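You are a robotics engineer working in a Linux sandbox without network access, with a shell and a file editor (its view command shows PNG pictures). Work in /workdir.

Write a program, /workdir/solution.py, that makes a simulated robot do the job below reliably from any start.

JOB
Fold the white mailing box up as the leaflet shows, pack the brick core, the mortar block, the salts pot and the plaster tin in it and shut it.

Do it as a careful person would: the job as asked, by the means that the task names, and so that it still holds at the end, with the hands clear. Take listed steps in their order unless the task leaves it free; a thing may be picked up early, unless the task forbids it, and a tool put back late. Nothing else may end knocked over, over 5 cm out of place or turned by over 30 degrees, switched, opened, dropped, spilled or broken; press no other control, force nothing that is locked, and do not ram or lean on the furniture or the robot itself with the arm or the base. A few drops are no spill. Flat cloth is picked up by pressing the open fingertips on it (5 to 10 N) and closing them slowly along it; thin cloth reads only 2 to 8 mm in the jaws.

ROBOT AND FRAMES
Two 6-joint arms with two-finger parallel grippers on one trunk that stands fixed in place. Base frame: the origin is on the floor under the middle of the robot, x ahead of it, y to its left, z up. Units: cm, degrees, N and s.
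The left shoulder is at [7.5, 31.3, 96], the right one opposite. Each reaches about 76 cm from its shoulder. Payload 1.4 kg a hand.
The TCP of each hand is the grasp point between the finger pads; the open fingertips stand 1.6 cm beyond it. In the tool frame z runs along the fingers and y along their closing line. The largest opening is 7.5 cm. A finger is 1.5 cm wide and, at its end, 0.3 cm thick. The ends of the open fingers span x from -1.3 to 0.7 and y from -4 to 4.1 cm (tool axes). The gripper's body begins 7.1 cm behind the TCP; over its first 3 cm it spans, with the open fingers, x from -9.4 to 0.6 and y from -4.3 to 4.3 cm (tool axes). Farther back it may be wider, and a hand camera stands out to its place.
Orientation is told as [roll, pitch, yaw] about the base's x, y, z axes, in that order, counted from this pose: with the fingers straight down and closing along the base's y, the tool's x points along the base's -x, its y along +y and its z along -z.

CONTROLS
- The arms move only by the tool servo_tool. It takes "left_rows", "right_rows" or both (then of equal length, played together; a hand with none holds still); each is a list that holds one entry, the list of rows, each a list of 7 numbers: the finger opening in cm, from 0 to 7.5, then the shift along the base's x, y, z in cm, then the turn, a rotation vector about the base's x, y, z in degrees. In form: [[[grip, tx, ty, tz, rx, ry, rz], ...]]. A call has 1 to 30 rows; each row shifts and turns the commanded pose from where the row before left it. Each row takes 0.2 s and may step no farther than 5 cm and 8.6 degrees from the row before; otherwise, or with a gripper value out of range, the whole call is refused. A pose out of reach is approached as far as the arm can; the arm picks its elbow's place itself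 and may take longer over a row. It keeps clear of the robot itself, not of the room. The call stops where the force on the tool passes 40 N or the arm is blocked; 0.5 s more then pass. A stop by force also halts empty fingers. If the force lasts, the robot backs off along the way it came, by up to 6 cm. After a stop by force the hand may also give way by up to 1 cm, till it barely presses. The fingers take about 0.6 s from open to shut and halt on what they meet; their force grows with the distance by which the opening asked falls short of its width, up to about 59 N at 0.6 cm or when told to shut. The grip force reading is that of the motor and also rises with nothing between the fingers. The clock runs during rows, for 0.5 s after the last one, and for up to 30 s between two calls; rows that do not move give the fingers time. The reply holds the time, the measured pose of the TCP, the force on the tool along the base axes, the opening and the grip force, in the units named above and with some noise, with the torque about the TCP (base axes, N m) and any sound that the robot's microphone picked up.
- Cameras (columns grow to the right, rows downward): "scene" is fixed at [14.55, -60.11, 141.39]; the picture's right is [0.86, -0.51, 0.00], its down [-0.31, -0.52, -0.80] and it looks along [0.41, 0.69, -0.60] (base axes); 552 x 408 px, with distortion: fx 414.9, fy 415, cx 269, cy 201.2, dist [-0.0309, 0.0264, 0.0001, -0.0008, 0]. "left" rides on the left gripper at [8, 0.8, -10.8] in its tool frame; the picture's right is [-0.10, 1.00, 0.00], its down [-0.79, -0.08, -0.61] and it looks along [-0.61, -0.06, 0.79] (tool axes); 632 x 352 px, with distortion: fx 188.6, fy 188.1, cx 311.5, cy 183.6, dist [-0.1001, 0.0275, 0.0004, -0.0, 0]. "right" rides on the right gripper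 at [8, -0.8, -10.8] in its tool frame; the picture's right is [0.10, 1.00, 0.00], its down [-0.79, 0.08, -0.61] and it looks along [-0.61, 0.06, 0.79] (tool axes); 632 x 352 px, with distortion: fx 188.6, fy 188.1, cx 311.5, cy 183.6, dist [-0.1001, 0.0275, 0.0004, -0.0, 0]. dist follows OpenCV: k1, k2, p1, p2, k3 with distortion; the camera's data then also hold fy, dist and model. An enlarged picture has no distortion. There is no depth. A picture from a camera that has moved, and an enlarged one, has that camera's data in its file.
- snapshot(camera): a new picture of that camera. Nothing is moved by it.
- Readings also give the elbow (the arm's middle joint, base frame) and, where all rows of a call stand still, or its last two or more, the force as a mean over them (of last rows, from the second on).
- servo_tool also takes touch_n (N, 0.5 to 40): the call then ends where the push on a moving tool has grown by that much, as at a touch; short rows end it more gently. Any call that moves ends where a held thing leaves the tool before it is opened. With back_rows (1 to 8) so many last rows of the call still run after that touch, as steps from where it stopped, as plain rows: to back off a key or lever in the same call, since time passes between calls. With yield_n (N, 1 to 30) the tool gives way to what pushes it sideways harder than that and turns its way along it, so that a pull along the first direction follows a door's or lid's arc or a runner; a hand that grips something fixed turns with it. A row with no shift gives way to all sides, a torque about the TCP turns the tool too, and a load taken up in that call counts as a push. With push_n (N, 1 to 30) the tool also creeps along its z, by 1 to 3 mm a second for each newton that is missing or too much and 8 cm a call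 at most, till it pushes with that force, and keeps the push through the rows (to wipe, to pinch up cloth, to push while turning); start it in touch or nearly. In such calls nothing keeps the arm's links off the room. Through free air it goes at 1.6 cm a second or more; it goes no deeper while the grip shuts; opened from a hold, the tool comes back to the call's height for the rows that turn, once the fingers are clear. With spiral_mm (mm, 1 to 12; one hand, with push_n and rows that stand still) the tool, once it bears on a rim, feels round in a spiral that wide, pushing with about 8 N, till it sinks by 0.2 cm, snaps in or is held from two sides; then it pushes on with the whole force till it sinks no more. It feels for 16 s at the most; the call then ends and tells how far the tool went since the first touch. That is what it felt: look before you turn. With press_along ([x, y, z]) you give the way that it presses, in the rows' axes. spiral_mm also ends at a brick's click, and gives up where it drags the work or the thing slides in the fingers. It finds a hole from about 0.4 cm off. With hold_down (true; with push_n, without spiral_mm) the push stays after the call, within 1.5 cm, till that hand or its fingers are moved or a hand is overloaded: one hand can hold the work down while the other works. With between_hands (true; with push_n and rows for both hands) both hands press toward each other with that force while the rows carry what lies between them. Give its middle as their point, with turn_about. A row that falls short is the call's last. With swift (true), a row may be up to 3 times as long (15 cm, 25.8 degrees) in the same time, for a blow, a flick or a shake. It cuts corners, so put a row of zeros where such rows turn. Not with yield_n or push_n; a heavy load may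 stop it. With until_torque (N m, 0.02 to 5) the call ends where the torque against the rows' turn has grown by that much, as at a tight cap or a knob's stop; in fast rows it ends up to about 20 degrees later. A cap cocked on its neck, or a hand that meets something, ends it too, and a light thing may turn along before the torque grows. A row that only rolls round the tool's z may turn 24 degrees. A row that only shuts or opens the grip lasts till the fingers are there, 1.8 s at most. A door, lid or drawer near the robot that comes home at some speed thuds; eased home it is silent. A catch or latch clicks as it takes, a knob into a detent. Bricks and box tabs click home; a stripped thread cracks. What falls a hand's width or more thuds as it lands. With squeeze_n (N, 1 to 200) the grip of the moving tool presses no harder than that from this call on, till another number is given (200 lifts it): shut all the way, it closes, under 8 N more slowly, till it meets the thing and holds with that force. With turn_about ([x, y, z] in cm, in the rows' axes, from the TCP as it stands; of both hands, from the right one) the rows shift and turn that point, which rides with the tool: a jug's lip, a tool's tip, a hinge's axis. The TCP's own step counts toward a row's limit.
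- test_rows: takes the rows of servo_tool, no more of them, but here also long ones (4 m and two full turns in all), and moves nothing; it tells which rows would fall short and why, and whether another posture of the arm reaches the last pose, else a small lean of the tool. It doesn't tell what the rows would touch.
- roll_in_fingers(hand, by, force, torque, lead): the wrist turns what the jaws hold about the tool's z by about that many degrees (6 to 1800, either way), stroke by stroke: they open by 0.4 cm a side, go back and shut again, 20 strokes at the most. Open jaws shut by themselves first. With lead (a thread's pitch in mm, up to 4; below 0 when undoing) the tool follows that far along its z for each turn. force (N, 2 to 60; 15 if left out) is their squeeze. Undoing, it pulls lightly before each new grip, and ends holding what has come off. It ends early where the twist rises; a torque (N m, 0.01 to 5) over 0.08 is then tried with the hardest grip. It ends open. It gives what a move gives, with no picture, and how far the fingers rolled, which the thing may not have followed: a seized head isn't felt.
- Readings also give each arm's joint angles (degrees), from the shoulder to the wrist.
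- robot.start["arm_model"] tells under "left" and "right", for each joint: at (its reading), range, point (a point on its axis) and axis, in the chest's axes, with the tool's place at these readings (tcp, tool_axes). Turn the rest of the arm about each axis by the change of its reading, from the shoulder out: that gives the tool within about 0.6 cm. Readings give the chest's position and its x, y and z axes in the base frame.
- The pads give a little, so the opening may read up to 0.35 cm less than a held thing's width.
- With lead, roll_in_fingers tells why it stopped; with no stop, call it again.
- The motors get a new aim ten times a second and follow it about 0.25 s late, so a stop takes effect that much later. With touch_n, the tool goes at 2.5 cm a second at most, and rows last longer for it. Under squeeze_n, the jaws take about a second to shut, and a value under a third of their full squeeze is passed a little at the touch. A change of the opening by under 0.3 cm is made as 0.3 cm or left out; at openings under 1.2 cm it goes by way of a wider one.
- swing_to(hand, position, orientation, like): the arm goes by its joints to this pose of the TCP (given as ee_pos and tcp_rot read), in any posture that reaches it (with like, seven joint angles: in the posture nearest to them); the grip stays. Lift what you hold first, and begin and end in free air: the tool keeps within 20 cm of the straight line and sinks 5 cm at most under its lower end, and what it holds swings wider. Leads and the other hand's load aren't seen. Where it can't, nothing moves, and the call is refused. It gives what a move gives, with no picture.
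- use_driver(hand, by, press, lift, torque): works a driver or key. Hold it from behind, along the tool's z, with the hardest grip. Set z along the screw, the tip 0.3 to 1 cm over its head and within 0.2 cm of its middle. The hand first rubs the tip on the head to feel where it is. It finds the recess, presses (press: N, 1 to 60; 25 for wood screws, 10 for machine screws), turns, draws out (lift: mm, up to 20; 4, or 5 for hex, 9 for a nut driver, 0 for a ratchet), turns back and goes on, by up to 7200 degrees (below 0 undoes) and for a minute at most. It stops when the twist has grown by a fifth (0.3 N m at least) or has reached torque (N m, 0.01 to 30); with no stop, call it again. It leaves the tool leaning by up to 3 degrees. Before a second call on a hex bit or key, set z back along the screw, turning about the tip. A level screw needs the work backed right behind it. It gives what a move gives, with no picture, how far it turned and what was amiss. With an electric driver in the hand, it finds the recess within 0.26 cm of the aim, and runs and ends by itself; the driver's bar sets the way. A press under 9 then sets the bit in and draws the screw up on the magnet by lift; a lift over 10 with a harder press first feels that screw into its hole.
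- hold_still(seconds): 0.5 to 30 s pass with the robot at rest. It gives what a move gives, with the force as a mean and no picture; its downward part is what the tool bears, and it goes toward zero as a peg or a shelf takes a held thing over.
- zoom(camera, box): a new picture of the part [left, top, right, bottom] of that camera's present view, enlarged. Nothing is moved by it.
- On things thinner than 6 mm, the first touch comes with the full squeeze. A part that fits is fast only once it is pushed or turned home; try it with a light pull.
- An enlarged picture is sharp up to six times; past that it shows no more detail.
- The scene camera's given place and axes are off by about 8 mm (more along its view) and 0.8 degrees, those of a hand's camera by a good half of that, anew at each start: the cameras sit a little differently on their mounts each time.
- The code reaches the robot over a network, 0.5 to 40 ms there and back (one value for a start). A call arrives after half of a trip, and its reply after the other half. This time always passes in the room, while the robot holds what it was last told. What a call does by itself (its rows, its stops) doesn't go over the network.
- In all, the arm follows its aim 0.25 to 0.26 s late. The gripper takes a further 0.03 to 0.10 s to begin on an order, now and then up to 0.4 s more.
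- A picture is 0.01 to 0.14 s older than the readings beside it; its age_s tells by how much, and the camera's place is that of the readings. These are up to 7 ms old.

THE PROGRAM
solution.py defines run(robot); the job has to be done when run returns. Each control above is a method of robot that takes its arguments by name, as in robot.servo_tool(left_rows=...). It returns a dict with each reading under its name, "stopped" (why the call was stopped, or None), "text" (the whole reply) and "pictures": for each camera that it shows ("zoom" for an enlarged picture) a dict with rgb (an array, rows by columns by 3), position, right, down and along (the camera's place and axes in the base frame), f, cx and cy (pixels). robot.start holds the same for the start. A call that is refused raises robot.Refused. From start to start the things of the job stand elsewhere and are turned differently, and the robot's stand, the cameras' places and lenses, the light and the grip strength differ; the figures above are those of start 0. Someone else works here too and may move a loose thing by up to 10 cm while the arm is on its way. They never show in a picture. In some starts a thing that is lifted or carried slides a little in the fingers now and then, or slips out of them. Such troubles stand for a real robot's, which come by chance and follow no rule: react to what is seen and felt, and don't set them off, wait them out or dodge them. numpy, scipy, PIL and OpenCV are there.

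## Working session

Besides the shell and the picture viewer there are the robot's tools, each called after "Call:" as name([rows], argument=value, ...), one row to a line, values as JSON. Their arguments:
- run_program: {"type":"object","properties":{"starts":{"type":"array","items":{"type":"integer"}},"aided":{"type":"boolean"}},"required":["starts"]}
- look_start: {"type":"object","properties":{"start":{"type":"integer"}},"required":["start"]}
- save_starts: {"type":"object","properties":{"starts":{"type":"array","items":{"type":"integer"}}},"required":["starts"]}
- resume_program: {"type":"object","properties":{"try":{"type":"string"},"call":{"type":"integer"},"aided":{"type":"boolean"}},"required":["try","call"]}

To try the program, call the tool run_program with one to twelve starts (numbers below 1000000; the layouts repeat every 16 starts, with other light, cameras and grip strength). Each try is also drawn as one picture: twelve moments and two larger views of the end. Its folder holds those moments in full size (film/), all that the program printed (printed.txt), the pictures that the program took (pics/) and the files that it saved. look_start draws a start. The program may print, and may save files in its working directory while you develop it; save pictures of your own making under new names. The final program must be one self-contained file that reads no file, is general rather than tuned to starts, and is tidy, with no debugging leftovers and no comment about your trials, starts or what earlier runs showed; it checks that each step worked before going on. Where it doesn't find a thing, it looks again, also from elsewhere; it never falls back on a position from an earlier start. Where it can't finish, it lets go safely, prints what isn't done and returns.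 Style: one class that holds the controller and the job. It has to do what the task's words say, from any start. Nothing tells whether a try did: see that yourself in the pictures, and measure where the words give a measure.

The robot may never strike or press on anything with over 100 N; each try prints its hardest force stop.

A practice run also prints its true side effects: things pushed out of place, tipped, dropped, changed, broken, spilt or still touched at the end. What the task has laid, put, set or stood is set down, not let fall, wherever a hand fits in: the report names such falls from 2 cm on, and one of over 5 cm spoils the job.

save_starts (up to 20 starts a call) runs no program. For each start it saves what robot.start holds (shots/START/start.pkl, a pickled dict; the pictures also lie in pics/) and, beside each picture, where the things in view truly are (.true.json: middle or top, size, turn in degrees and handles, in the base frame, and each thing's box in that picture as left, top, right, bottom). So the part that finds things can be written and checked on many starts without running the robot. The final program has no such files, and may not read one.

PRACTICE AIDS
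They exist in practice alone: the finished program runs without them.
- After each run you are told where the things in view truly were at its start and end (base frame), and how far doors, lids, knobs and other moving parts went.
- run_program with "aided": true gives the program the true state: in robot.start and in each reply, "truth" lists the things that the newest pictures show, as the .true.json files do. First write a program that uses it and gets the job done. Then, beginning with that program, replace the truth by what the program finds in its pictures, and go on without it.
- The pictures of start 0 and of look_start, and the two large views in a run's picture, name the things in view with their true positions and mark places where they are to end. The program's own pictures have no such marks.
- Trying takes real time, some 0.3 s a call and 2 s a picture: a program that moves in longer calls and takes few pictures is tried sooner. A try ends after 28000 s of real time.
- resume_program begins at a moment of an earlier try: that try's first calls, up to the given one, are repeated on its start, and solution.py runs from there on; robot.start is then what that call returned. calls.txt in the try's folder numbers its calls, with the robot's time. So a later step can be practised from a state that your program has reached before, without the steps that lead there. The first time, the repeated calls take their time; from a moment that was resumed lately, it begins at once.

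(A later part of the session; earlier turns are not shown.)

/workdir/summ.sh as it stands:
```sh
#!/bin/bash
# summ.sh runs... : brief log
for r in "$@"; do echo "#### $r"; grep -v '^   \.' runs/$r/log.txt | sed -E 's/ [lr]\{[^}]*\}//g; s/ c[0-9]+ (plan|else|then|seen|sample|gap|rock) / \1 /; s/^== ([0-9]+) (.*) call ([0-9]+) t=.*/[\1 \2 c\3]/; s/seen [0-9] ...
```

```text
truly, at the end (base frame, cm): white mailing box middle [18.1, -52.3, 91.5], turned -79.0 degrees; brick core middle [36.5, 40.1, 75.4], turned 109.0 degrees; mortar block middle [25.3, 44.5, 75.4], turned -167.0 degrees; salts pot middle [59.1, -28.0, 75.5], turned -159.0 degrees; plaster tin middle [38.5, -29.1, 75.3], turned -86.0 degrees; white mailing box left front ear middle [12.3, -51.8, 100.5], turned to 89.5 degrees (shut 90.0, open 0.0); white mailing box front wall middle [13.0, -57.2, 95.7], turned to 89.0 degrees (shut 90.0, open 0.0); white mailing box inner wall middle [14.4, -56.9, 95.6], turned to 107.7 degrees (shut 90.0, open 0.0); white mailing box wall top middle [14.7, -58.6, 97.6], turned to 54.9 degrees (shut 90.0, open 0.0); white mailing box left side middle [18.1, -46.4, 100.3], turned to 88.1 degrees (shut 90.0, open 0.0); white mailing box left back ear middle [24.6, -45.4, 96.3], turned to 93.8 degrees (shut 90.0, open 0.0); white mailing box right side middle [21.0, -61.2, 86.6], turned to 89.5 degrees (shut 90.0, open 0.0); white mailing box back wall middle [27.0, -47.7, 88.5], turned to -0.9 degrees (shut 90.0, open 0.0); white mailing box right back ear middle [26.9, -55.8, 86.4], turned to 88.8 degrees (shut 90.0, open 0.0); white mailing box left lid wing middle [33.9, -34.6, 93.3], turned to 0.3 degrees (shut 90.0, open 0.0); white mailing box lid middle [35.3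, -43.3, 85.4], turned to -0.0 degrees (shut 90.0, open 0.0)
truly, parts that move: white mailing box inner wall turns from 90 (shut) to 0 (open) degrees: -0 at the start, -0 to 119.6 on the way, 107.7 at the end; white mailing box left lid wing turns from 90 (shut) to 0 (open) degrees: 0 at the start, 0 to 0.3 on the way, 0.3 at the end; white mailing box wall top turns from 90 (shut) to 0 (open) degrees: -0 at the start, -0 to 68.6 on the way, 54.9 at the end; white mailing box left back ear turns from 90 (shut) to 0 (open) degrees: 0 at the start, -16.2 to 158.3 on the way, 93.8 at the end; white mailing box front wall turns from 90 (shut) to 0 (open) degrees: -0 at the start, -0 to 92.4 on the way, 89 at the end; white mailing box left front ear turns from 90 (shut) to 0 (open) degrees: -0 at the start, -16.3 to 146.7 on the way, 89.5 at the end; white mailing box lid turns from 90 (shut) to 0 (open) degrees: 0 at the start, -2.1 to 0.1 on the way, -0 at the end; white mailing box back wall turns from 90 (shut) to 0 (open) degrees: -0 at the start, -2.8 to 1.2 on the way, -0.9 at the end
Stopped, since the box can't be made out. Not done: roll front (inner), raise back (back), fold wing (wing+), fold wing (wing-), fold flap (flap), pack (brick core), pack (mortar block), pack (salts pot), pack (plaster tin), shut (lid).

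start 85: the program ran to its end; ended at 274 s after 105 calls; force stops 0; side effects: none; picture: runs/069_start85/film.png
truly, at the start (base frame, cm): white mailing box middle [52.8, 8.9, 74.1], turned 19.0 degrees; brick core middle [49.1, 48.3, 75.4], turned 93.0 degrees; white mailing box inside top [52.8, 9.0, 74.3], turned 19.0 degrees; mortar block middle [69.9, 46.2, 75.4], turned 148.0 degrees; salts pot middle [68.3, -27.4, 75.5], turned -77.0 degrees; plaster tin middle [52.6, -27.5, 75.3], turned 103.0 degrees; white mailing box left lid wing middle [34.9, 24.5, 74.1], turned to 0.0 degrees (shut 90.0, open 0.0); white mailing box left back ear middle [37.3, 14.3, 74.1], turned to 0.0 degrees (shut 90.0, open 0.0); white mailing box lid middle [46.1, 28.1, 74.1], turned to 0.0 degrees (shut 90.0, open 0.0); white mailing box lid flap middle [43.0, 37.0, 74.1], turned to 0.0 degrees (shut 90.0, open 0.0); white mailing box back wall middle [49.4, 18.7, 74.1], turned to -0.0 degrees (shut 90.0, open 0.0); white mailing box left side middle [40.6, 4.6, 74.1], turned to 0.0 degrees (shut 90.0, open 0.0); white mailing box left front ear middle [44.0, -5.1, 74.1], turned to -0.0 degrees (shut 90.0, open 0.0); white mailing box right lid wing middle [57.2, 32.2, 74.1], turned to 0.0 degrees (shut 90.0, open 0.0); white mailing box right back ear middle [61.6, 22.8, 74.1], turned to 0.0 degrees (shut 90.0, open 0.0); white mailing box front wall middle [56.2, -1.0, 74.1], turned to -0.0 degrees (shut 90.0, open 0.0)
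truly, at the end (base frame, cm): white mailing box middle [53.5, 8.9, 74.2], turned 21.0 degrees; brick core middle [49.1, 48.3, 75.4], turned 93.0 degrees; white mailing box inside top [53.4, 9.1, 74.3], turned 21.0 degrees; mortar block middle [69.9, 46.2, 75.4], turned 148.0 degrees; salts pot middle [68.3, -27.4, 75.5], turned -77.0 degrees; plaster tin middle [52.6, -27.5, 75.3], turned 103.0 degrees; white mailing box lid flap middle [42.9, 36.8, 74.1], turned to 0.0 degrees (shut 90.0, open 0.0)
truly, parts that move: white mailing box left lid wing turns from 90 (shut) to 0 (open) degrees: 0 at the start, 0 to 0 on the way, 0 at the end; white mailing box left back ear turns from 90 (shut) to 0 (open) degrees: 0 at the start, 0 to 0 on the way, 0 at the end; white mailing box lid turns from 90 (shut) to 0 (open) degrees: 0 at the start, 0 to 0 on the way, -0 at the end; white mailing box lid flap turns from 90 (shut) to 0 (open) degrees: 0 at the start, 0 to 0 on the way, 0 at the end; white mailing box back wall turns from 90 (shut) to 0 (open) degrees: -0 at the start, -0 to -0 on the way, 0 at the end; white mailing box left side turns from 90 (shut) to 0 (open) degrees: 0 at the start, 0 to 0 on the way, 0 at the end; white mailing box left front ear turns from 90 (shut) to 0 (open) degrees: -0 at the start, -0 to -0 on the way, 0 at the end; white mailing box right lid wing turns from 90 (shut) to 0 (open) degrees: 0 at the start, 0 to 0 on the way, 0 at the end
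Stopped, since ten tries at a step have failed. Not done: raise side (side-), raise side (side+), fold ear (front ear+), fold ear (back ear+), fold ear (front ear-), fold ear (back ear-), square side (side-), square side (side+), raise front (front), roll front (inner), raise back (back), fold wing (wing+), fold wing (wing-), fold flap (flap), pack (brick core), pack (mortar block), pack (salts pot), pack (plaster tin), shut (lid).

start 86: the program ran to its end; ended at 612 s after 271 calls; force stops 0; side effects: none; picture: runs/069_start86/film.png
truly, at the start (base frame, cm): white mailing box middle [51.1, 3.8, 74.1], turned 26.0 degrees; brick core middle [31.9, 38.6, 75.4], turned -84.0 degrees; white mailing box inside top [51.0, 3.9, 74.3], turned 26.0 degrees; mortar block middle [52.0, 43.1, 75.4], turned 3.0 degrees; salts pot middle [41.3, -32.2, 75.5], turned 2.0 degrees; plaster tin middle [66.3, -30.6, 75.3], turned -144.0 degrees; white mailing box left lid wing middle [31.4, 17.1, 74.1], turned to 0.0 degrees (shut 90.0, open 0.0); white mailing box left back ear middle [35.0, 7.3, 74.1], turned to 0.0 degrees (shut 90.0, open 0.0); white mailing box left side middle [39.5, -1.9, 74.1], turned to 0.0 degrees (shut 90.0, open 0.0); white mailing box left front ear middle [44.1, -11.1, 74.1], turned to -0.0 degrees (shut 90.0, open 0.0); white mailing box lid middle [42.1, 22.0, 74.1], turned to 0.0 degrees (shut 90.0, open 0.0); white mailing box back wall middle [46.5, 13.1, 74.1], turned to -0.0 degrees (shut 90.0, open 0.0); white mailing box lid flap middle [37.9, 30.5, 74.1], turned to 0.0 degrees (shut 90.0, open 0.0); white mailing box front wall middle [55.7, -5.6, 74.1], turned to -0.0 degrees (shut 90.0, open 0.0); white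 mailing box wall top middle [57.1, -8.4, 74.1], turned to -0.0 degrees (shut 90.0, open 0.0); white mailing box right lid wing middle [52.5, 27.5, 74.1], turned to 0.0 degrees (shut 90.0, open 0.0)
truly, at the end (base frame, cm): white mailing box middle [51.7, 4.0, 74.2], turned 24.0 degrees; brick core middle [31.9, 38.6, 75.4], turned -84.0 degrees; white mailing box inside top [51.6, 4.2, 74.3], turned 24.0 degrees; mortar block middle [52.0, 43.1, 75.4], turned 3.0 degrees; salts pot middle [41.3, -32.2, 75.5], turned 2.0 degrees; plaster tin middle [66.3, -30.6, 75.3], turned -144.0 degrees; white mailing box lid flap middle [39.7, 31.3, 74.1], turned to 0.0 degrees (shut 90.0, open 0.0); white mailing box left lid wing middle [32.6, 18.2, 74.2], turned to 0.0 degrees (shut 90.0, open 0.0); white mailing box lid middle [43.5, 22.6, 74.2], turned to -0.0 degrees (shut 90.0, open 0.0); white mailing box right lid wing middle [54.2, 27.7, 74.2], turned to 0.0 degrees (shut 90.0, open 0.0); white mailing box left back ear middle [35.7, 8.2, 74.2], turned to 0.0 degrees (shut 90.0, open 0.0); white mailing box back wall middle [47.5, 13.6, 74.2], turned to 0.0 degrees (shut 90.0, open 0.0)
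truly, parts that move: white mailing box left lid wing turns from 90 (shut) to 0 (open) degrees: 0 at the start, 0 to 0 on the way, 0 at the end; white mailing box left back ear turns from 90 (shut) to 0 (open) degrees: 0 at the start, 0 to 0 on the way, 0 at the end; white mailing box left side turns from 90 (shut) to 0 (open) degrees: 0 at the start, 0 to 1.2 on the way, 0 at the end; white mailing box left front ear turns from 90 (shut) to 0 (open) degrees: -0 at the start, -0 to -0 on the way, 0 at the end; white mailing box lid turns from 90 (shut) to 0 (open) degrees: 0 at the start, 0 to 0 on the way, -0 at the end; white mailing box back wall turns from 90 (shut) to 0 (open) degrees: -0 at the start, -0 to -0 on the way, 0 at the end; white mailing box lid flap turns from 90 (shut) to 0 (open) degrees: 0 at the start, 0 to 0 on the way, 0 at the end; white mailing box front wall turns from 90 (shut) to 0 (open) degrees: -0 at the start, -0 to -0 on the way, 0 at the end
Stopped, since ten tries at a step have failed. Not done: raise side (side-), raise side (side+), fold ear (front ear+), fold ear (back ear+), fold ear (front ear-), fold ear (back ear-), square side (side-), square side (side+), raise front (front), roll front (inner), raise back (back), fold wing (wing+), fold wing (wing-), fold flap (flap), pack (brick core), pack (mortar block), pack (salts pot), pack (plaster tin), shut (lid).

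start 88: the program ran to its end; ended at 1333 s after 715 calls; force stops 2, the hardest at 46 N; side effects: none; picture: runs/069_start88/film.png
truly, at the start (base frame, cm): white mailing box middle [34.5, -4.3, 74.1], turned -4.0 degrees; brick core middle [30.4, 44.7, 75.4], turned -50.0 degrees; white mailing box inside top [34.6, -4.1, 74.3], turned -4.0 degrees; mortar block middle [28.7, 33.0, 75.4], turned -94.0 degrees; salts pot middle [45.8, -27.7, 75.5], turned -62.0 degrees; plaster tin middle [36.7, -35.8, 75.3], turned -37.0 degrees; white mailing box back wall middle [35.3, 6.1, 74.1], turned to -0.0 degrees (shut 90.0, open 0.0); white mailing box lid middle [36.1, 16.0, 74.1], turned to 0.0 degrees (shut 90.0, open 0.0); white mailing box left lid wing middle [24.4, 17.2, 74.1], turned to 0.0 degrees (shut 90.0, open 0.0); white mailing box left back ear middle [22.5, 6.9, 74.1], turned to 0.0 degrees (shut 90.0, open 0.0); white mailing box front wall middle [33.8, -14.7, 74.1], turned to -0.0 degrees (shut 90.0, open 0.0); white mailing box wall top middle [33.5, -17.8, 74.1], turned to -0.0 degrees (shut 90.0, open 0.0); white mailing box inner wall middle [33.3, -20.8, 74.1], turned to -0.0 degrees (shut 90.0, open 0.0); white mailing box left front ear middle [20.9, -13.6, 74.1], turned to -0.0 degrees (shut 90.0, open 0.0); white mailing box lid flap middle [36.8, 25.4, 74.1], turned to 0.0 degrees (shut 90.0, open 0.0); white mailing box left side middle [21.7, -3.3, 74.1], turned to 0.0 degrees (shut 90.0, open 0.0)
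truly, at the end (base frame, cm): white mailing box middle [28.7, -32.0, 76.0], turned -11.0 degrees; brick core middle [30.4, 44.7, 75.4], turned -50.0 degrees; white mailing box inside top [28.7, -31.8, 76.2], turned -11.0 degrees; mortar block middle [25.9, 34.9, 75.4], turned -116.0 degrees; salts pot middle [45.8, -27.7, 75.5], turned -62.0 degrees; white mailing box inner wall middle [26.4, -40.0, 82.1], turned to 71.1 degrees (shut 90.0, open 0.0); white mailing box right front ear middle [34.0, -40.5, 79.8], turned to 89.5 degrees (shut 90.0, open 0.0); white mailing box front wall middle [26.6, -41.1, 78.4], turned to 51.5 degrees (shut 90.0, open 0.0); white mailing box left front ear middle [19.6, -37.6, 78.4], turned to 88.1 degrees (shut 90.0, open 0.0); white mailing box right side middle [38.4, -33.9, 79.9], turned to 89.3 degrees (shut 90.0, open 0.0); white mailing box left side middle [18.3, -29.8, 77.6], turned to 84.3 degrees (shut 90.0, open 0.0); white mailing box right back ear middle [37.0, -26.1, 79.4], turned to 90.5 degrees (shut 90.0, open 0.0); white mailing box left back ear middle [22.6, -22.9, 78.0], turned to 83.1 degrees (shut 90.0, open 0.0); white mailing box back wall middle [30.8, -21.8, 75.7], turned to 0.7 degrees (shut 90.0, open 0.0); white mailing box lid middle [32.8, -12.1, 75.6], turned to 0.8 degrees (shut 90.0, open 0.0); white mailing box right lid wing middle [44.3, -14.1, 77.0], turned to 0.6 degrees (shut 90.0, open 0.0)
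truly, parts that move: white mailing box back wall turns from 90 (shut) to 0 (open) degrees: -0 at the start, -1.5 to 1.5 on the way, 0.7 at the end; white mailing box lid turns from 90 (shut) to 0 (open) degrees: 0 at the start, -0.2 to 1.9 on the way, 0.8 at the end; white mailing box left lid wing turns from 90 (shut) to 0 (open) degrees: 0 at the start, 0 to 0.2 on the way, 0.1 at the end; white mailing box left back ear turns from 90 (shut) to 0 (open) degrees: 0 at the start, -14 to 153.4 on the way, 83.1 at the end; white mailing box front wall turns from 90 (shut) to 0 (open) degrees: -0 at the start, -0 to 91.8 on the way, 51.5 at the end; white mailing box wall top turns from 90 (shut) to 0 (open) degrees: -0 at the start, -0 to 68.8 on the way, 39.2 at the end; white mailing box inner wall turns from 90 (shut) to 0 (open) degrees: -0 at the start, -0 to 120 on the way, 71.1 at the end; white mailing box left front ear turns from 90 (shut) to 0 (open) degrees: -0 at the start, -14 to 149.1 on the way, 88.1 at the end
Stopped, since the box can't be made out. Not done: roll front (inner), raise back (back), fold wing (wing+), fold wing (wing-), fold flap (flap), pack (brick core), pack (mortar block), pack (salts pot), pack (plaster tin), shut (lid).

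start 89: the program ran to its end; ended at 1919 s after 1081 calls; force stops 1, the hardest at 59 N; side effects: none; picture: runs/069_start89/film.png
truly, at the start (base frame, cm): white mailing box middle [34.8, -6.1, 74.1], turned 35.0 degrees; brick core middle [30.9, 33.1, 75.4], turned 28.0 degrees; white mailing box inside top [34.7, -6.0, 74.3], turned 35.0 degrees; mortar block middle [54.2, 32.6, 75.4], turned -105.0 degrees; salts pot middle [44.9, -38.0, 75.5], turned 83.0 degrees; plaster tin middle [28.2, -36.4, 75.3], turned 119.0 degrees; white mailing box front wall middle [40.7, -14.7, 74.1], turned to -0.0 degrees (shut 90.0, open 0.0); white mailing box wall top middle [42.5, -17.2, 74.1], turned to -0.0 degrees (shut 90.0, open 0.0); white mailing box right lid wing middle [32.6, 17.6, 74.1], turned to 0.0 degrees (shut 90.0, open 0.0); white mailing box back wall middle [28.8, 2.4, 74.1], turned to -0.0 degrees (shut 90.0, open 0.0); white mailing box lid middle [23.2, 10.5, 74.1], turned to -0.0 degrees (shut 90.0, open 0.0); white mailing box right back ear middle [39.5, 9.7, 74.1], turned to 0.0 degrees (shut 90.0, open 0.0); white mailing box left front ear middle [30.1, -21.9, 74.1], turned to -0.0 degrees (shut 90.0, open 0.0); white mailing box inner wall middle [44.2, -19.7, 74.1], turned to -0.0 degrees (shut 90.0, open 0.0); white mailing box left side middle [24.2, -13.5, 74.1], turned to 0.0 degrees (shut 90.0, open 0.0); white mailing box lid flap middle [17.8, 18.3, 74.1], turned to 0.0 degrees (shut 90.0, open 0.0)
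truly, at the end (base frame, cm): white mailing box middle [43.9, -20.4, 74.1], turned 14.0 degrees; brick core middle [44.7, -15.9, 75.7], turned 25.0 degrees; white mailing box inside top [43.8, -20.3, 74.3], turned 14.0 degrees; mortar block middle [41.2, -22.2, 75.7], turned -175.0 degrees; salts pot middle [48.9, -20.3, 75.8], turned 104.0 degrees; plaster tin middle [37.0, -17.5, 75.6], turned -161.0 degrees; white mailing box left front ear middle [38.7, -29.3, 76.9], turned to 89.6 degrees (shut 90.0, open 0.0); white mailing box left side middle [34.0, -22.9, 76.9], turned to 90.3 degrees (shut 90.0, open 0.0); white mailing box wall top middle [45.6, -27.5, 79.7], turned to 81.3 degrees (shut 90.0, open 0.0); white mailing box front wall middle [45.7, -27.9, 76.9], turned to 89.6 degrees (shut 90.0, open 0.0); white mailing box inner wall middle [45.6, -27.2, 77.0], turned to 97.9 degrees (shut 90.0, open 0.0); white mailing box left back ear middle [35.1, -15.1, 76.9], turned to 90.2 degrees (shut 90.0, open 0.0); white mailing box right front ear middle [52.7, -25.8, 77.0], turned to 89.6 degrees (shut 90.0, open 0.0); white mailing box left lid wing middle [29.9, -6.1, 81.2], turned to 80.4 degrees (shut 90.0, open 0.0); white mailing box back wall middle [41.3, -10.3, 74.4], turned to 5.1 degrees (shut 90.0, open 0.0); white mailing box right side middle [53.7, -17.9, 76.9], turned to 88.9 degrees (shut 90.0, open 0.0)
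truly, parts that move: white mailing box front wall turns from 90 (shut) to 0 (open) degrees: -0 at the start, -0 to 90.9 on the way, 89.6 at the end; white mailing box wall top turns from 90 (shut) to 0 (open) degrees: -0 at the start, -0 to 97.1 on the way, 81.3 at the end; white mailing box right lid wing turns from 90 (shut) to 0 (open) degrees: 0 at the start, 0 to 151.6 on the way, 90.1 at the end; white mailing box back wall turns from 90 (shut) to 0 (open) degrees: -0 at the start, -1.4 to 90.6 on the way, 5.1 at the end; white mailing box lid turns from 90 (shut) to 0 (open) degrees: -0 at the start, -2.8 to 98.3 on the way, 39.4 at the end; white mailing box right back ear turns from 90 (shut) to 0 (open) degrees: 0 at the start, -15.9 to 149.2 on the way, 89 at the end; white mailing box left front ear turns from 90 (shut) to 0 (open) degrees: -0 at the start, -69.3 to 152.5 on the way, 89.6 at the end; white mailing box inner wall turns from 90 (shut) to 0 (open) degrees: -0 at the start, -0 to 108.8 on the way, 97.9 at the end

start 90: the program ran to its end; ended at 1971 s after 1110 calls; force stops 1, the hardest at 40 N; side effects: none; picture: runs/069_start90/film.png
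truly, at the start (base frame, cm): white mailing box middle [47.0, 10.7, 74.1], turned 148.0 degrees; brick core middle [31.4, 35.0, 75.4], turned -139.0 degrees; white mailing box inside top [47.0, 10.5, 74.3], turned 148.0 degrees; mortar block middle [43.9, 46.7, 75.4], turned -43.0 degrees; salts pot middle [47.5, -22.6, 75.5], turned -111.0 degrees; plaster tin middle [31.1, -33.2, 75.3], turned 142.0 degrees; white mailing box right side middle [36.1, 17.5, 74.1], turned to 0.0 degrees (shut 90.0, open 0.0); white mailing box right front ear middle [41.5, 26.2, 74.1], turned to -0.0 degrees (shut 90.0, open 0.0); white mailing box right back ear middle [30.7, 8.8, 74.1], turned to 0.0 degrees (shut 90.0, open 0.0); white mailing box front wall middle [52.6, 19.5, 74.1], turned to -0.0 degrees (shut 90.0, open 0.0); white mailing box wall top middle [54.2, 22.1, 74.1], turned to -0.0 degrees (shut 90.0, open 0.0); white mailing box inner wall middle [55.8, 24.7, 74.1], turned to -0.0 degrees (shut 90.0, open 0.0); white mailing box back wall middle [41.5, 1.8, 74.1], turned to -0.0 degrees (shut 90.0, open 0.0); white mailing box right lid wing middle [26.1, -0.6, 74.1], turned to 0.0 degrees (shut 90.0, open 0.0); white mailing box lid middle [36.3, -6.6, 74.1], turned to 0.0 degrees (shut 90.0, open 0.0); white mailing box lid flap middle [31.3, -14.6, 74.1], turned to -0.0 degrees (shut 90.0, open 0.0)
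truly, at the end (base frame, cm): white mailing box middle [47.7, 2.4, 74.1], turned 141.0 degrees; white mailing box right side middle [39.8, 8.8, 76.9], turned to 89.7 degrees (shut 90.0, open 0.0); white mailing box right front ear middle [46.7, 12.6, 76.9], turned to 89.6 degrees (shut 90.0, open 0.0); white mailing box right lid wing middle [39.9, 8.2, 77.2], turned to 90.5 degrees (shut 90.0, open 0.0); white mailing box wall top middle [52.3, 8.1, 79.7], turned to 80.2 degrees (shut 90.0, open 0.0); white mailing box right back ear middle [37.4, 1.3, 76.9], turned to 89.6 degrees (shut 90.0, open 0.0)
truly, parts that move: white mailing box right side turns from 90 (shut) to 0 (open) degrees: 0 at the start, 0 to 141.8 on the way, 89.7 at the end; white mailing box right front ear turns from 90 (shut) to 0 (open) degrees: -0 at the start, -14.8 to 149.7 on the way, 89.6 at the end; white mailing box right back ear turns from 90 (shut) to 0 (open) degrees: 0 at the start, -14.7 to 144 on the way, 89.6 at the end; white mailing box front wall turns from 90 (shut) to 0 (open) degrees: -0 at the start, -0 to 91.1 on the way, 89.6 at the end; white mailing box wall top turns from 90 (shut) to 0 (open) degrees: -0 at the start, -0 to 95.4 on the way, 80.2 at the end; white mailing box inner wall turns from 90 (shut) to 0 (open) degrees: -0 at the start, -0 to 108.4 on the way, 98.9 at the end; white mailing box back wall turns from 90 (shut) to 0 (open) degrees: -0 at the start, -1.4 to 90.5 on the way, 87.9 at the end; white mailing box right lid wing turns from 90 (shut) to 0 (open) degrees: 0 at the start, 0 to 152.6 on the way, 90.5 at the end

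start 91: the program ran to its end; ended at 1118 s after 588 calls; force stops 2, the hardest at 40 N; side effects: lab box front is still touched; lab box inner is still touched; picture: runs/069_start91/film.png
truly, at the start (base frame, cm): white mailing box middle [44.8, 5.5, 74.1], turned -24.0 degrees; brick core middle [54.5, 42.9, 75.4], turned 170.0 degrees; white mailing box inside top [44.8, 5.7, 74.3], turned -24.0 degrees; mortar block middle [47.2, 49.0, 75.4], turned 3.0 degrees; salts pot middle [45.1, -22.5, 75.5], turned 48.0 degrees; plaster tin middle [33.0, -27.1, 75.3], turned -119.0 degrees; white mailing box left front ear middle [28.8, 1.3, 74.1], turned to -0.0 degrees (shut 90.0, open 0.0); white mailing box inner wall middle [38.1, -9.7, 74.1], turned to -0.0 degrees (shut 90.0, open 0.0); white mailing box wall top middle [39.3, -6.9, 74.1], turned to -0.0 degrees (shut 90.0, open 0.0); white mailing box front wall middle [40.6, -4.0, 74.1], turned to -0.0 degrees (shut 90.0, open 0.0); white mailing box left side middle [32.9, 10.7, 74.1], turned to 0.0 degrees (shut 90.0, open 0.0); white mailing box right front ear middle [52.4, -9.1, 74.1], turned to -0.0 degrees (shut 90.0, open 0.0); white mailing box left back ear middle [37.1, 20.1, 74.1], turned to 0.0 degrees (shut 90.0, open 0.0); white mailing box right side middle [56.6, 0.3, 74.1], turned to 0.0 degrees (shut 90.0, open 0.0); white mailing box back wall middle [49.0, 15.0, 74.1], turned to -0.0 degrees (shut 90.0, open 0.0); white mailing box left lid wing middle [42.3, 29.2, 74.1], turned to 0.0 degrees (shut 90.0, open 0.0)
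truly, at the end (base frame, cm): white mailing box middle [31.9, -33.2, 96.8], turned -21.0 degrees; brick core middle [54.8, 44.5, 75.4], turned 173.0 degrees; white mailing box inside top [32.0, -33.0, 97.0], turned -21.0 degrees; mortar block middle [47.2, 49.0, 75.4], turned 3.0 degrees; salts pot middle [45.1, -22.5, 75.5], turned 48.0 degrees; plaster tin middle [33.0, -27.1, 75.3], turned -119.0 degrees; white mailing box front wall middle [29.9, -40.2, 101.0], turned to 86.1 degrees (shut 90.0, open 0.0); white mailing box inner wall middle [30.9, -38.1, 101.7], turned to 96.7 degrees (shut 90.0, open 0.0); white mailing box wall top middle [30.6, -39.7, 103.9], turned to 46.8 degrees (shut 90.0, open 0.0); white mailing box left front ear middle [23.5, -37.1, 101.9], turned to 89.5 degrees (shut 90.0, open 0.0); white mailing box right front ear middle [36.7, -42.3, 99.7], turned to 89.5 degrees (shut 90.0, open 0.0); white mailing box left side middle [23.3, -29.3, 101.1], turned to 91.7 degrees (shut 90.0, open 0.0); white mailing box right side middle [41.8, -36.5, 98.0], turned to 91.4 degrees (shut 90.0, open 0.0); white mailing box left back ear middle [28.3, -23.7, 99.2], turned to 92.3 degrees (shut 90.0, open 0.0); white mailing box right back ear middle [41.5, -28.7, 97.0], turned to 90.1 degrees (shut 90.0, open 0.0); white mailing box back wall middle [35.3, -23.6, 94.8], turned to -3.0 degrees (shut 90.0, open 0.0)
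truly, parts that move: white mailing box left front ear turns from 90 (shut) to 0 (open) degrees: -0 at the start, -48.5 to 151.7 on the way, 89.5 at the end; white mailing box inner wall turns from 90 (shut) to 0 (open) degrees: -0 at the start, -0 to 110.8 on the way, 96.7 at the end; white mailing box wall top turns from 90 (shut) to 0 (open) degrees: -0 at the start, -0 to 78.6 on the way, 46.8 at the end; white mailing box front wall turns from 90 (shut) to 0 (open) degrees: -0 at the start, -0.1 to 90.6 on the way, 86.1 at the end; white mailing box left side turns from 90 (shut) to 0 (open) degrees: 0 at the start, 0 to 152 on the way, 91.7 at the end; white mailing box right front ear turns from 90 (shut) to 0 (open) degrees: -0 at the start, -68.9 to 158.5 on the way, 89.5 at the end; white mailing box left back ear turns from 90 (shut) to 0 (open) degrees: 0 at the start, -48.4 to 172 on the way, 92.3 at the end; white mailing box right side turns from 90 (shut) to 0 (open) degrees: 0 at the start, 0 to 158.2 on the way, 91.4 at the end
Stopped, since the box can't be made out. Not done: roll front (inner), raise back (back), fold wing (wing+), fold wing (wing-), fold flap (flap), pack (brick core), pack (mortar block), pack (salts pot), pack (plaster tin), shut (lid).

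start 92: the program ran to its end; ended at 1438 s after 797 calls; force stops 0; side effects: none; picture: runs/069_start92/film.png
truly, at the start (base frame, cm): white mailing box middle [44.7, -0.7, 74.1], turned 23.0 degrees; brick core middle [41.2, 47.7, 75.4], turned -167.0 degrees; white mailing box inside top [44.7, -0.5, 74.3], turned 23.0 degrees; mortar block middle [61.8, 45.7, 75.4], turned 29.0 degrees; salts pot middle [58.8, -26.2, 75.5], turned 160.0 degrees; plaster tin middle [33.2, -27.1, 75.3], turned -158.0 degrees; white mailing box left side middle [32.8, -5.7, 74.1], turned to 0.0 degrees (shut 90.0, open 0.0); white mailing box left front ear middle [36.8, -15.1, 74.1], turned to -0.0 degrees (shut 90.0, open 0.0); white mailing box left back ear middle [28.9, 3.8, 74.1], turned to 0.0 degrees (shut 90.0, open 0.0); white mailing box lid middle [36.9, 18.1, 74.1], turned to 0.0 degrees (shut 90.0, open 0.0); white mailing box lid flap middle [33.2, 26.8, 74.1], turned to 0.0 degrees (shut 90.0, open 0.0); white mailing box left lid wing middle [25.9, 13.8, 74.1], turned to 0.0 degrees (shut 90.0, open 0.0); white mailing box front wall middle [48.8, -10.3, 74.1], turned to -0.0 degrees (shut 90.0, open 0.0); white mailing box back wall middle [40.7, 9.0, 74.1], turned to -0.0 degrees (shut 90.0, open 0.0); white mailing box wall top middle [50.0, -13.1, 74.1], turned to -0.0 degrees (shut 90.0, open 0.0); white mailing box right lid wing middle [47.6, 23.0, 74.1], turned to 0.0 degrees (shut 90.0, open 0.0)
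truly, at the end (base frame, cm): white mailing box middle [45.6, -12.3, 74.1], turned 7.0 degrees; white mailing box left front ear middle [39.4, -20.4, 76.9], turned to 89.6 degrees (shut 90.0, open 0.0); white mailing box wall top middle [46.5, -19.6, 79.7], turned to 88.6 degrees (shut 90.0, open 0.0); white mailing box left side middle [35.6, -13.5, 76.9], turned to 90.3 degrees (shut 90.0, open 0.0); white mailing box left lid wing middle [36.0, -12.9, 77.2], turned to 90.8 degrees (shut 90.0, open 0.0); white mailing box front wall middle [46.6, -19.9, 76.9], turned to 89.5 degrees (shut 90.0, open 0.0); white mailing box inner wall middle [46.5, -19.2, 77.0], turned to 90.6 degrees (shut 90.0, open 0.0); white mailing box lid flap middle [46.4, -18.7, 76.7], turned to 85.0 degrees (shut 90.0, open 0.0); white mailing box lid middle [45.6, -11.6, 79.3], turned to 94.8 degrees (shut 90.0, open 0.0)
truly, parts that move: white mailing box left side turns from 90 (shut) to 0 (open) degrees: 0 at the start, 0 to 155.4 on the way, 90.3 at the end; white mailing box left front ear turns from 90 (shut) to 0 (open) degrees: -0 at the start, -60.2 to 154.5 on the way, 89.6 at the end; white mailing box left back ear turns from 90 (shut) to 0 (open) degrees: 0 at the start, -60.2 to 156.8 on the way, 89.5 at the end; white mailing box lid turns from 90 (shut) to 0 (open) degrees: 0 at the start, -0.8 to 94.8 on the way, 94.8 at the end; white mailing box lid flap turns from 90 (shut) to 0 (open) degrees: 0 at the start, -12.5 to 115.9 on the way, 85 at the end; white mailing box left lid wing turns from 90 (shut) to 0 (open) degrees: 0 at the start, 0 to 153.5 on the way, 90.8 at the end; white mailing box front wall turns from 90 (shut) to 0 (open) degrees: -0 at the start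, -0 to 90.5 on the way, 89.5 at the end; white mailing box back wall turns from 90 (shut) to 0 (open) degrees: -0 at the start, -1.4 to 90.5 on the way, 87.9 at the end

start 93: the program ran to its end; ended at 1349 s after 773 calls; force stops 0; side effects: none; picture: runs/069_start93/film.png
truly, at the start (base frame, cm): white mailing box middle [39.9, 9.0, 74.1], turned -14.0 degrees; brick core middle [25.4, 35.9, 75.4], turned -158.0 degrees; white mailing box inside top [40.0, 9.2, 74.3], turned -14.0 degrees; mortar block middle [45.1, 43.5, 75.4], turned -88.0 degrees; salts pot middle [50.9, -18.4, 75.5], turned -113.0 degrees; plaster tin middle [32.3, -19.5, 75.3], turned 115.0 degrees; white mailing box left back ear middle [30.0, 22.1, 74.1], turned to 0.0 degrees (shut 90.0, open 0.0); white mailing box left front ear middle [24.9, 2.3, 74.2], turned to 0.0 degrees (shut 90.0, open 0.0); white mailing box wall top middle [36.6, -4.1, 74.2], turned to -0.0 degrees (shut 90.0, open 0.0); white mailing box inner wall middle [35.8, -7.0, 74.2], turned to -0.0 degrees (shut 90.0, open 0.0); white mailing box left lid wing middle [33.6, 31.9, 74.1], turned to 0.0 degrees (shut 90.0, open 0.0); white mailing box front wall middle [37.3, -1.1, 74.2], turned to 0.0 degrees (shut 90.0, open 0.0); white mailing box back wall middle [42.5, 19.1, 74.1], turned to -0.0 degrees (shut 90.0, open 0.0); white mailing box left side middle [27.4, 12.2, 74.1], turned to 0.0 degrees (shut 90.0, open 0.0); white mailing box lid middle [45.0, 28.7, 74.1], turned to 0.0 degrees (shut 90.0, open 0.0); white mailing box lid flap middle [47.3, 37.8, 74.1], turned to -0.0 degrees (shut 90.0, open 0.0)
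truly, at the end (base frame, cm): white mailing box middle [50.4, -3.4, 74.1], turned 17.0 degrees; white mailing box left front ear middle [45.7, -12.6, 76.9], turned to 89.6 degrees (shut 90.0, open 0.0); white mailing box left side middle [40.7, -6.4, 76.9], turned to 89.7 degrees (shut 90.0, open 0.0); white mailing box left lid wing middle [41.1, -5.8, 77.2], turned to 91.1 degrees (shut 90.0, open 0.0); white mailing box wall top middle [52.6, -10.4, 79.7], turned to 86.8 degrees (shut 90.0, open 0.0); white mailing box front wall middle [52.7, -10.7, 76.9], turned to 89.5 degrees (shut 90.0, open 0.0); white mailing box inner wall middle [52.5, -10.1, 77.0], turned to 92.5 degrees (shut 90.0, open 0.0); white mailing box lid flap middle [52.4, -9.6, 76.7], turned to 85.0 degrees (shut 90.0, open 0.0)
truly, parts that move: white mailing box left back ear turns from 90 (shut) to 0 (open) degrees: 0 at the start, -28.8 to 152.1 on the way, 89.5 at the end; white mailing box left front ear turns from 90 (shut) to 0 (open) degrees: 0 at the start, -28.9 to 148.4 on the way, 89.6 at the end; white mailing box wall top turns from 90 (shut) to 0 (open) degrees: -0 at the start, -0 to 98.2 on the way, 86.8 at the end; white mailing box inner wall turns from 90 (shut) to 0 (open) degrees: -0 at the start, -0 to 109.4 on the way, 92.5 at the end; white mailing box left lid wing turns from 90 (shut) to 0 (open) degrees: 0 at the start, 0 to 153 on the way, 91.1 at the end; white mailing box front wall turns from 90 (shut) to 0 (open) degrees: 0 at the start, 0 to 91.1 on the way, 89.5 at the end; white mailing box back wall turns from 90 (shut) to 0 (open) degrees: -0 at the start, -1.7 to 90.5 on the way, 87.8 at the end; white mailing box left side turns from 90 (shut)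 to 0 (open) degrees: 0 at the start, 0 to 147.1 on the way, 89.7 at the end
```

```bash
cd /workdir; ./summ.sh 069_start85 069_start86 | cut -c1-1500; sed -n '/^== 1 raise_side/,/^== 3 /p' runs/069_start86/log.txt | cut -c1-170 | head -30
```

```text
#### 069_start85
[0 survey c0] c3 card 249 3; c4 leaflet 87; sample brick core scene 0.91 49.9,47.7,-41 true 49.1,48.3,93; sample mortar block scene 0.87 70.5,45.3,-36 true 69.9,46.2,148; sample salts pot scene 0.75 67.8,-28.2,13 true 68.3,-27.4,-77; sample plaster tin scene 0.77 52.2,-27.8,20 true 52.6,-27.5,103;[1 side side- c32] plan 5.4; => s-=1 fe-=-0 be-=0;[2 side side- AGAIN2 c57] plan 10.1; => s-=1 fe-=-0 be-=0;[3 side side- AGAIN3 c79] plan 18.2; c79 setback the hands can't get there; => s-=0 fe-=-0 be-=0;[4 side side- AGAIN4 c82] plan 24.4; c82 setback the hands can't get there; => s-=0 fe-=0 be-=0;[5 side side- AGAIN5 c85] plan 18.8; c85 setback the hands can't get there; => s-=0 fe-=0 be-=0;[6 side side- AGAIN6 c88] plan 19.5; c88 setback the hands can't get there; => s-=0 fe-=-0 be-=0;[7 side side- AGAIN7 c91] plan 18.3; c91 setback the hands can't get there; => s-=0 fe-=-0 be-=0;[8 side side- AGAIN8 c94] plan 27.2; c94 setback the hands can't get there; => s-=0 fe-=-0 be-=0;[9 side side- AGAIN9 c97] plan 21.8; c97 setback the hands can't get there; => s-=0 fe-=-0 be-=0;[10 side side- AGAIN10 c100] plan 24.3; c100 setback the hands can't get there; => s-=-0 fe-=-0 be-=0;[11 side side- AGAIN11 c103][12 end c105]LEFT 19 at=53.5,8.9,21/0;
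#### 069_start86
[0 survey c0] c3 card 282 33; c4 leaflet 84; sample brick core scene 0.86 31.9,38.5,40 true 31.9,38.6,-84; sample mortar block scene 0.7 51.8,42.6,0 true 52.0,43.1,3; sample salts pot scene 0.82 41.4,-31.8,3 true 41.3,-32.2,2; sample plaster tin scene 0.77 66.1,-30.5,41 true 66.3,-30.6,-144;[1 side side- c31] plan 10.9; => s-=1 fe-=-0 be-=-0;[2 side side- AGAIN2 c52] plan 8.9; => s-=1 fe-=-0 be-=-0;[3 side side- AGAIN3 c77] plan 9.8; => s-=1 fe-=0 be-=-0;[4 side side- AGAIN4 c100] plan 10.0; => s-=1 fe-=0 be-=-0;[5 side side- AGAIN5 c126] plan 10.8; => s-=1 fe-=0 be-=-0;[6 side side- AGAIN6 c150] plan 10.3; => s-=2 fe-=0 be-=-0;[7 side side- AGAIN7 c175] plan 11.4; => s-=1 fe-=0 be-=-1;[8 side side- AGAIN8 c199] plan 12.8; => s-=1 fe-=0 be-=-1;[9 side side- AGAIN9 c224] plan 12.4; => s-=8 fe-=0 be-=-1 WRONG s-=8/1;[10 side side- AGAIN10 c246] plan 13.0; => s-=2 fe-=0 be-=-1;[11 side side- AGAIN11 c269][12 end c271]LEFT 19 at=51.7,4.0,24/0;
== 1 raise_side side- call 31 t=61 cpu=4
 c31 plan 10.9 r{place:-4.5 slant:35 flip:-0.97} l{u:1 v:1.5 heading:-112 lean:-45 effort:0.91}
   . c34 l z0.3 0.1 0.2 0.2 F -1.2 -0.0 -13.3 g 5.98 | at=51.1,3.8,26/0
   . c35 l z-0.1 0.0 0.1 0.3 F -1.8 -0.3 -23.7 g 5.98 | 
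   . c42 r z0.6 0.0 -0.2 0.2 F 0.2 0.7 -4.6 g 3.93 | 
   . c43 r z0.7 0.5 -0.5 0.2 F 5.5 1.5 -5.3 g 3.98 | 
   . c44 r z0.8 -0.2 -0.5 0.1 F 10.2 1.9 -4.0 g 4.0 | 
   . c45 r z0.7 -0.1 -0.5 0.0 F 9.2 0.1 -4.1 g 4.0 | 
   . c46 r z3.3 3.3 -1.3 -0.4 F -0.4 0.3 -0.2 g 3.93 | 
   . c49 l z8.8 0.2 -0.1 0.8 F -0.4 -0.3 -0.8 g 6.01 | 
 c52 seen 113-4 all 290-12 s-=1 fe-=-0 be-=-0 
== 2 raise_side side- AGAIN2 call 52 t=110 cpu=17
 c52 plan 8.9 r{place:-4.3 slant:35 flip:-0.011} l{u:4.8 v:3.5 heading:-108 lean:-29 effort:0.81}
   . c56 l z0.2 -0.2 0.2 0.2 F -0.6 -0.7 -13.2 g 5.99 | 
   . c57 l z-0.1 -0.3 0.1 0.3 F -1.3 -0.3 -21.0 g 5.98 | 
   . c67 r z0.6 0.0 -0.1 0.2 F 0.2 0.0 -3.9 g 3.93 | at=51.1,3.7,26/0
   . c68 r z0.7 0.2 -0.3 0.1 F 5.8 1.0 -4.9 g 3.96 | 
   . c69 r z0.7 -0.1 -0.4 -0.0 F 9.9 1.3 -3.6 g 4.0 | at=51.1,3.8,26/0
   . c70 r z0.7 -0.1 -0.4 -0.0 F 9.7 0.3 -4.0 g 4.0 | 
   . c71 r z3.4 3.4 -1.0 -0.3 F -0.5 -0.2 0.4 g 3.93 | at=51.2,3.8,26/0
 c77 seen 98-2 all 281-12 s-=1 fe-=-0 be-=-0 
== 3 raise_side side- AGAIN3 call 77 t=166 cpu=31
```

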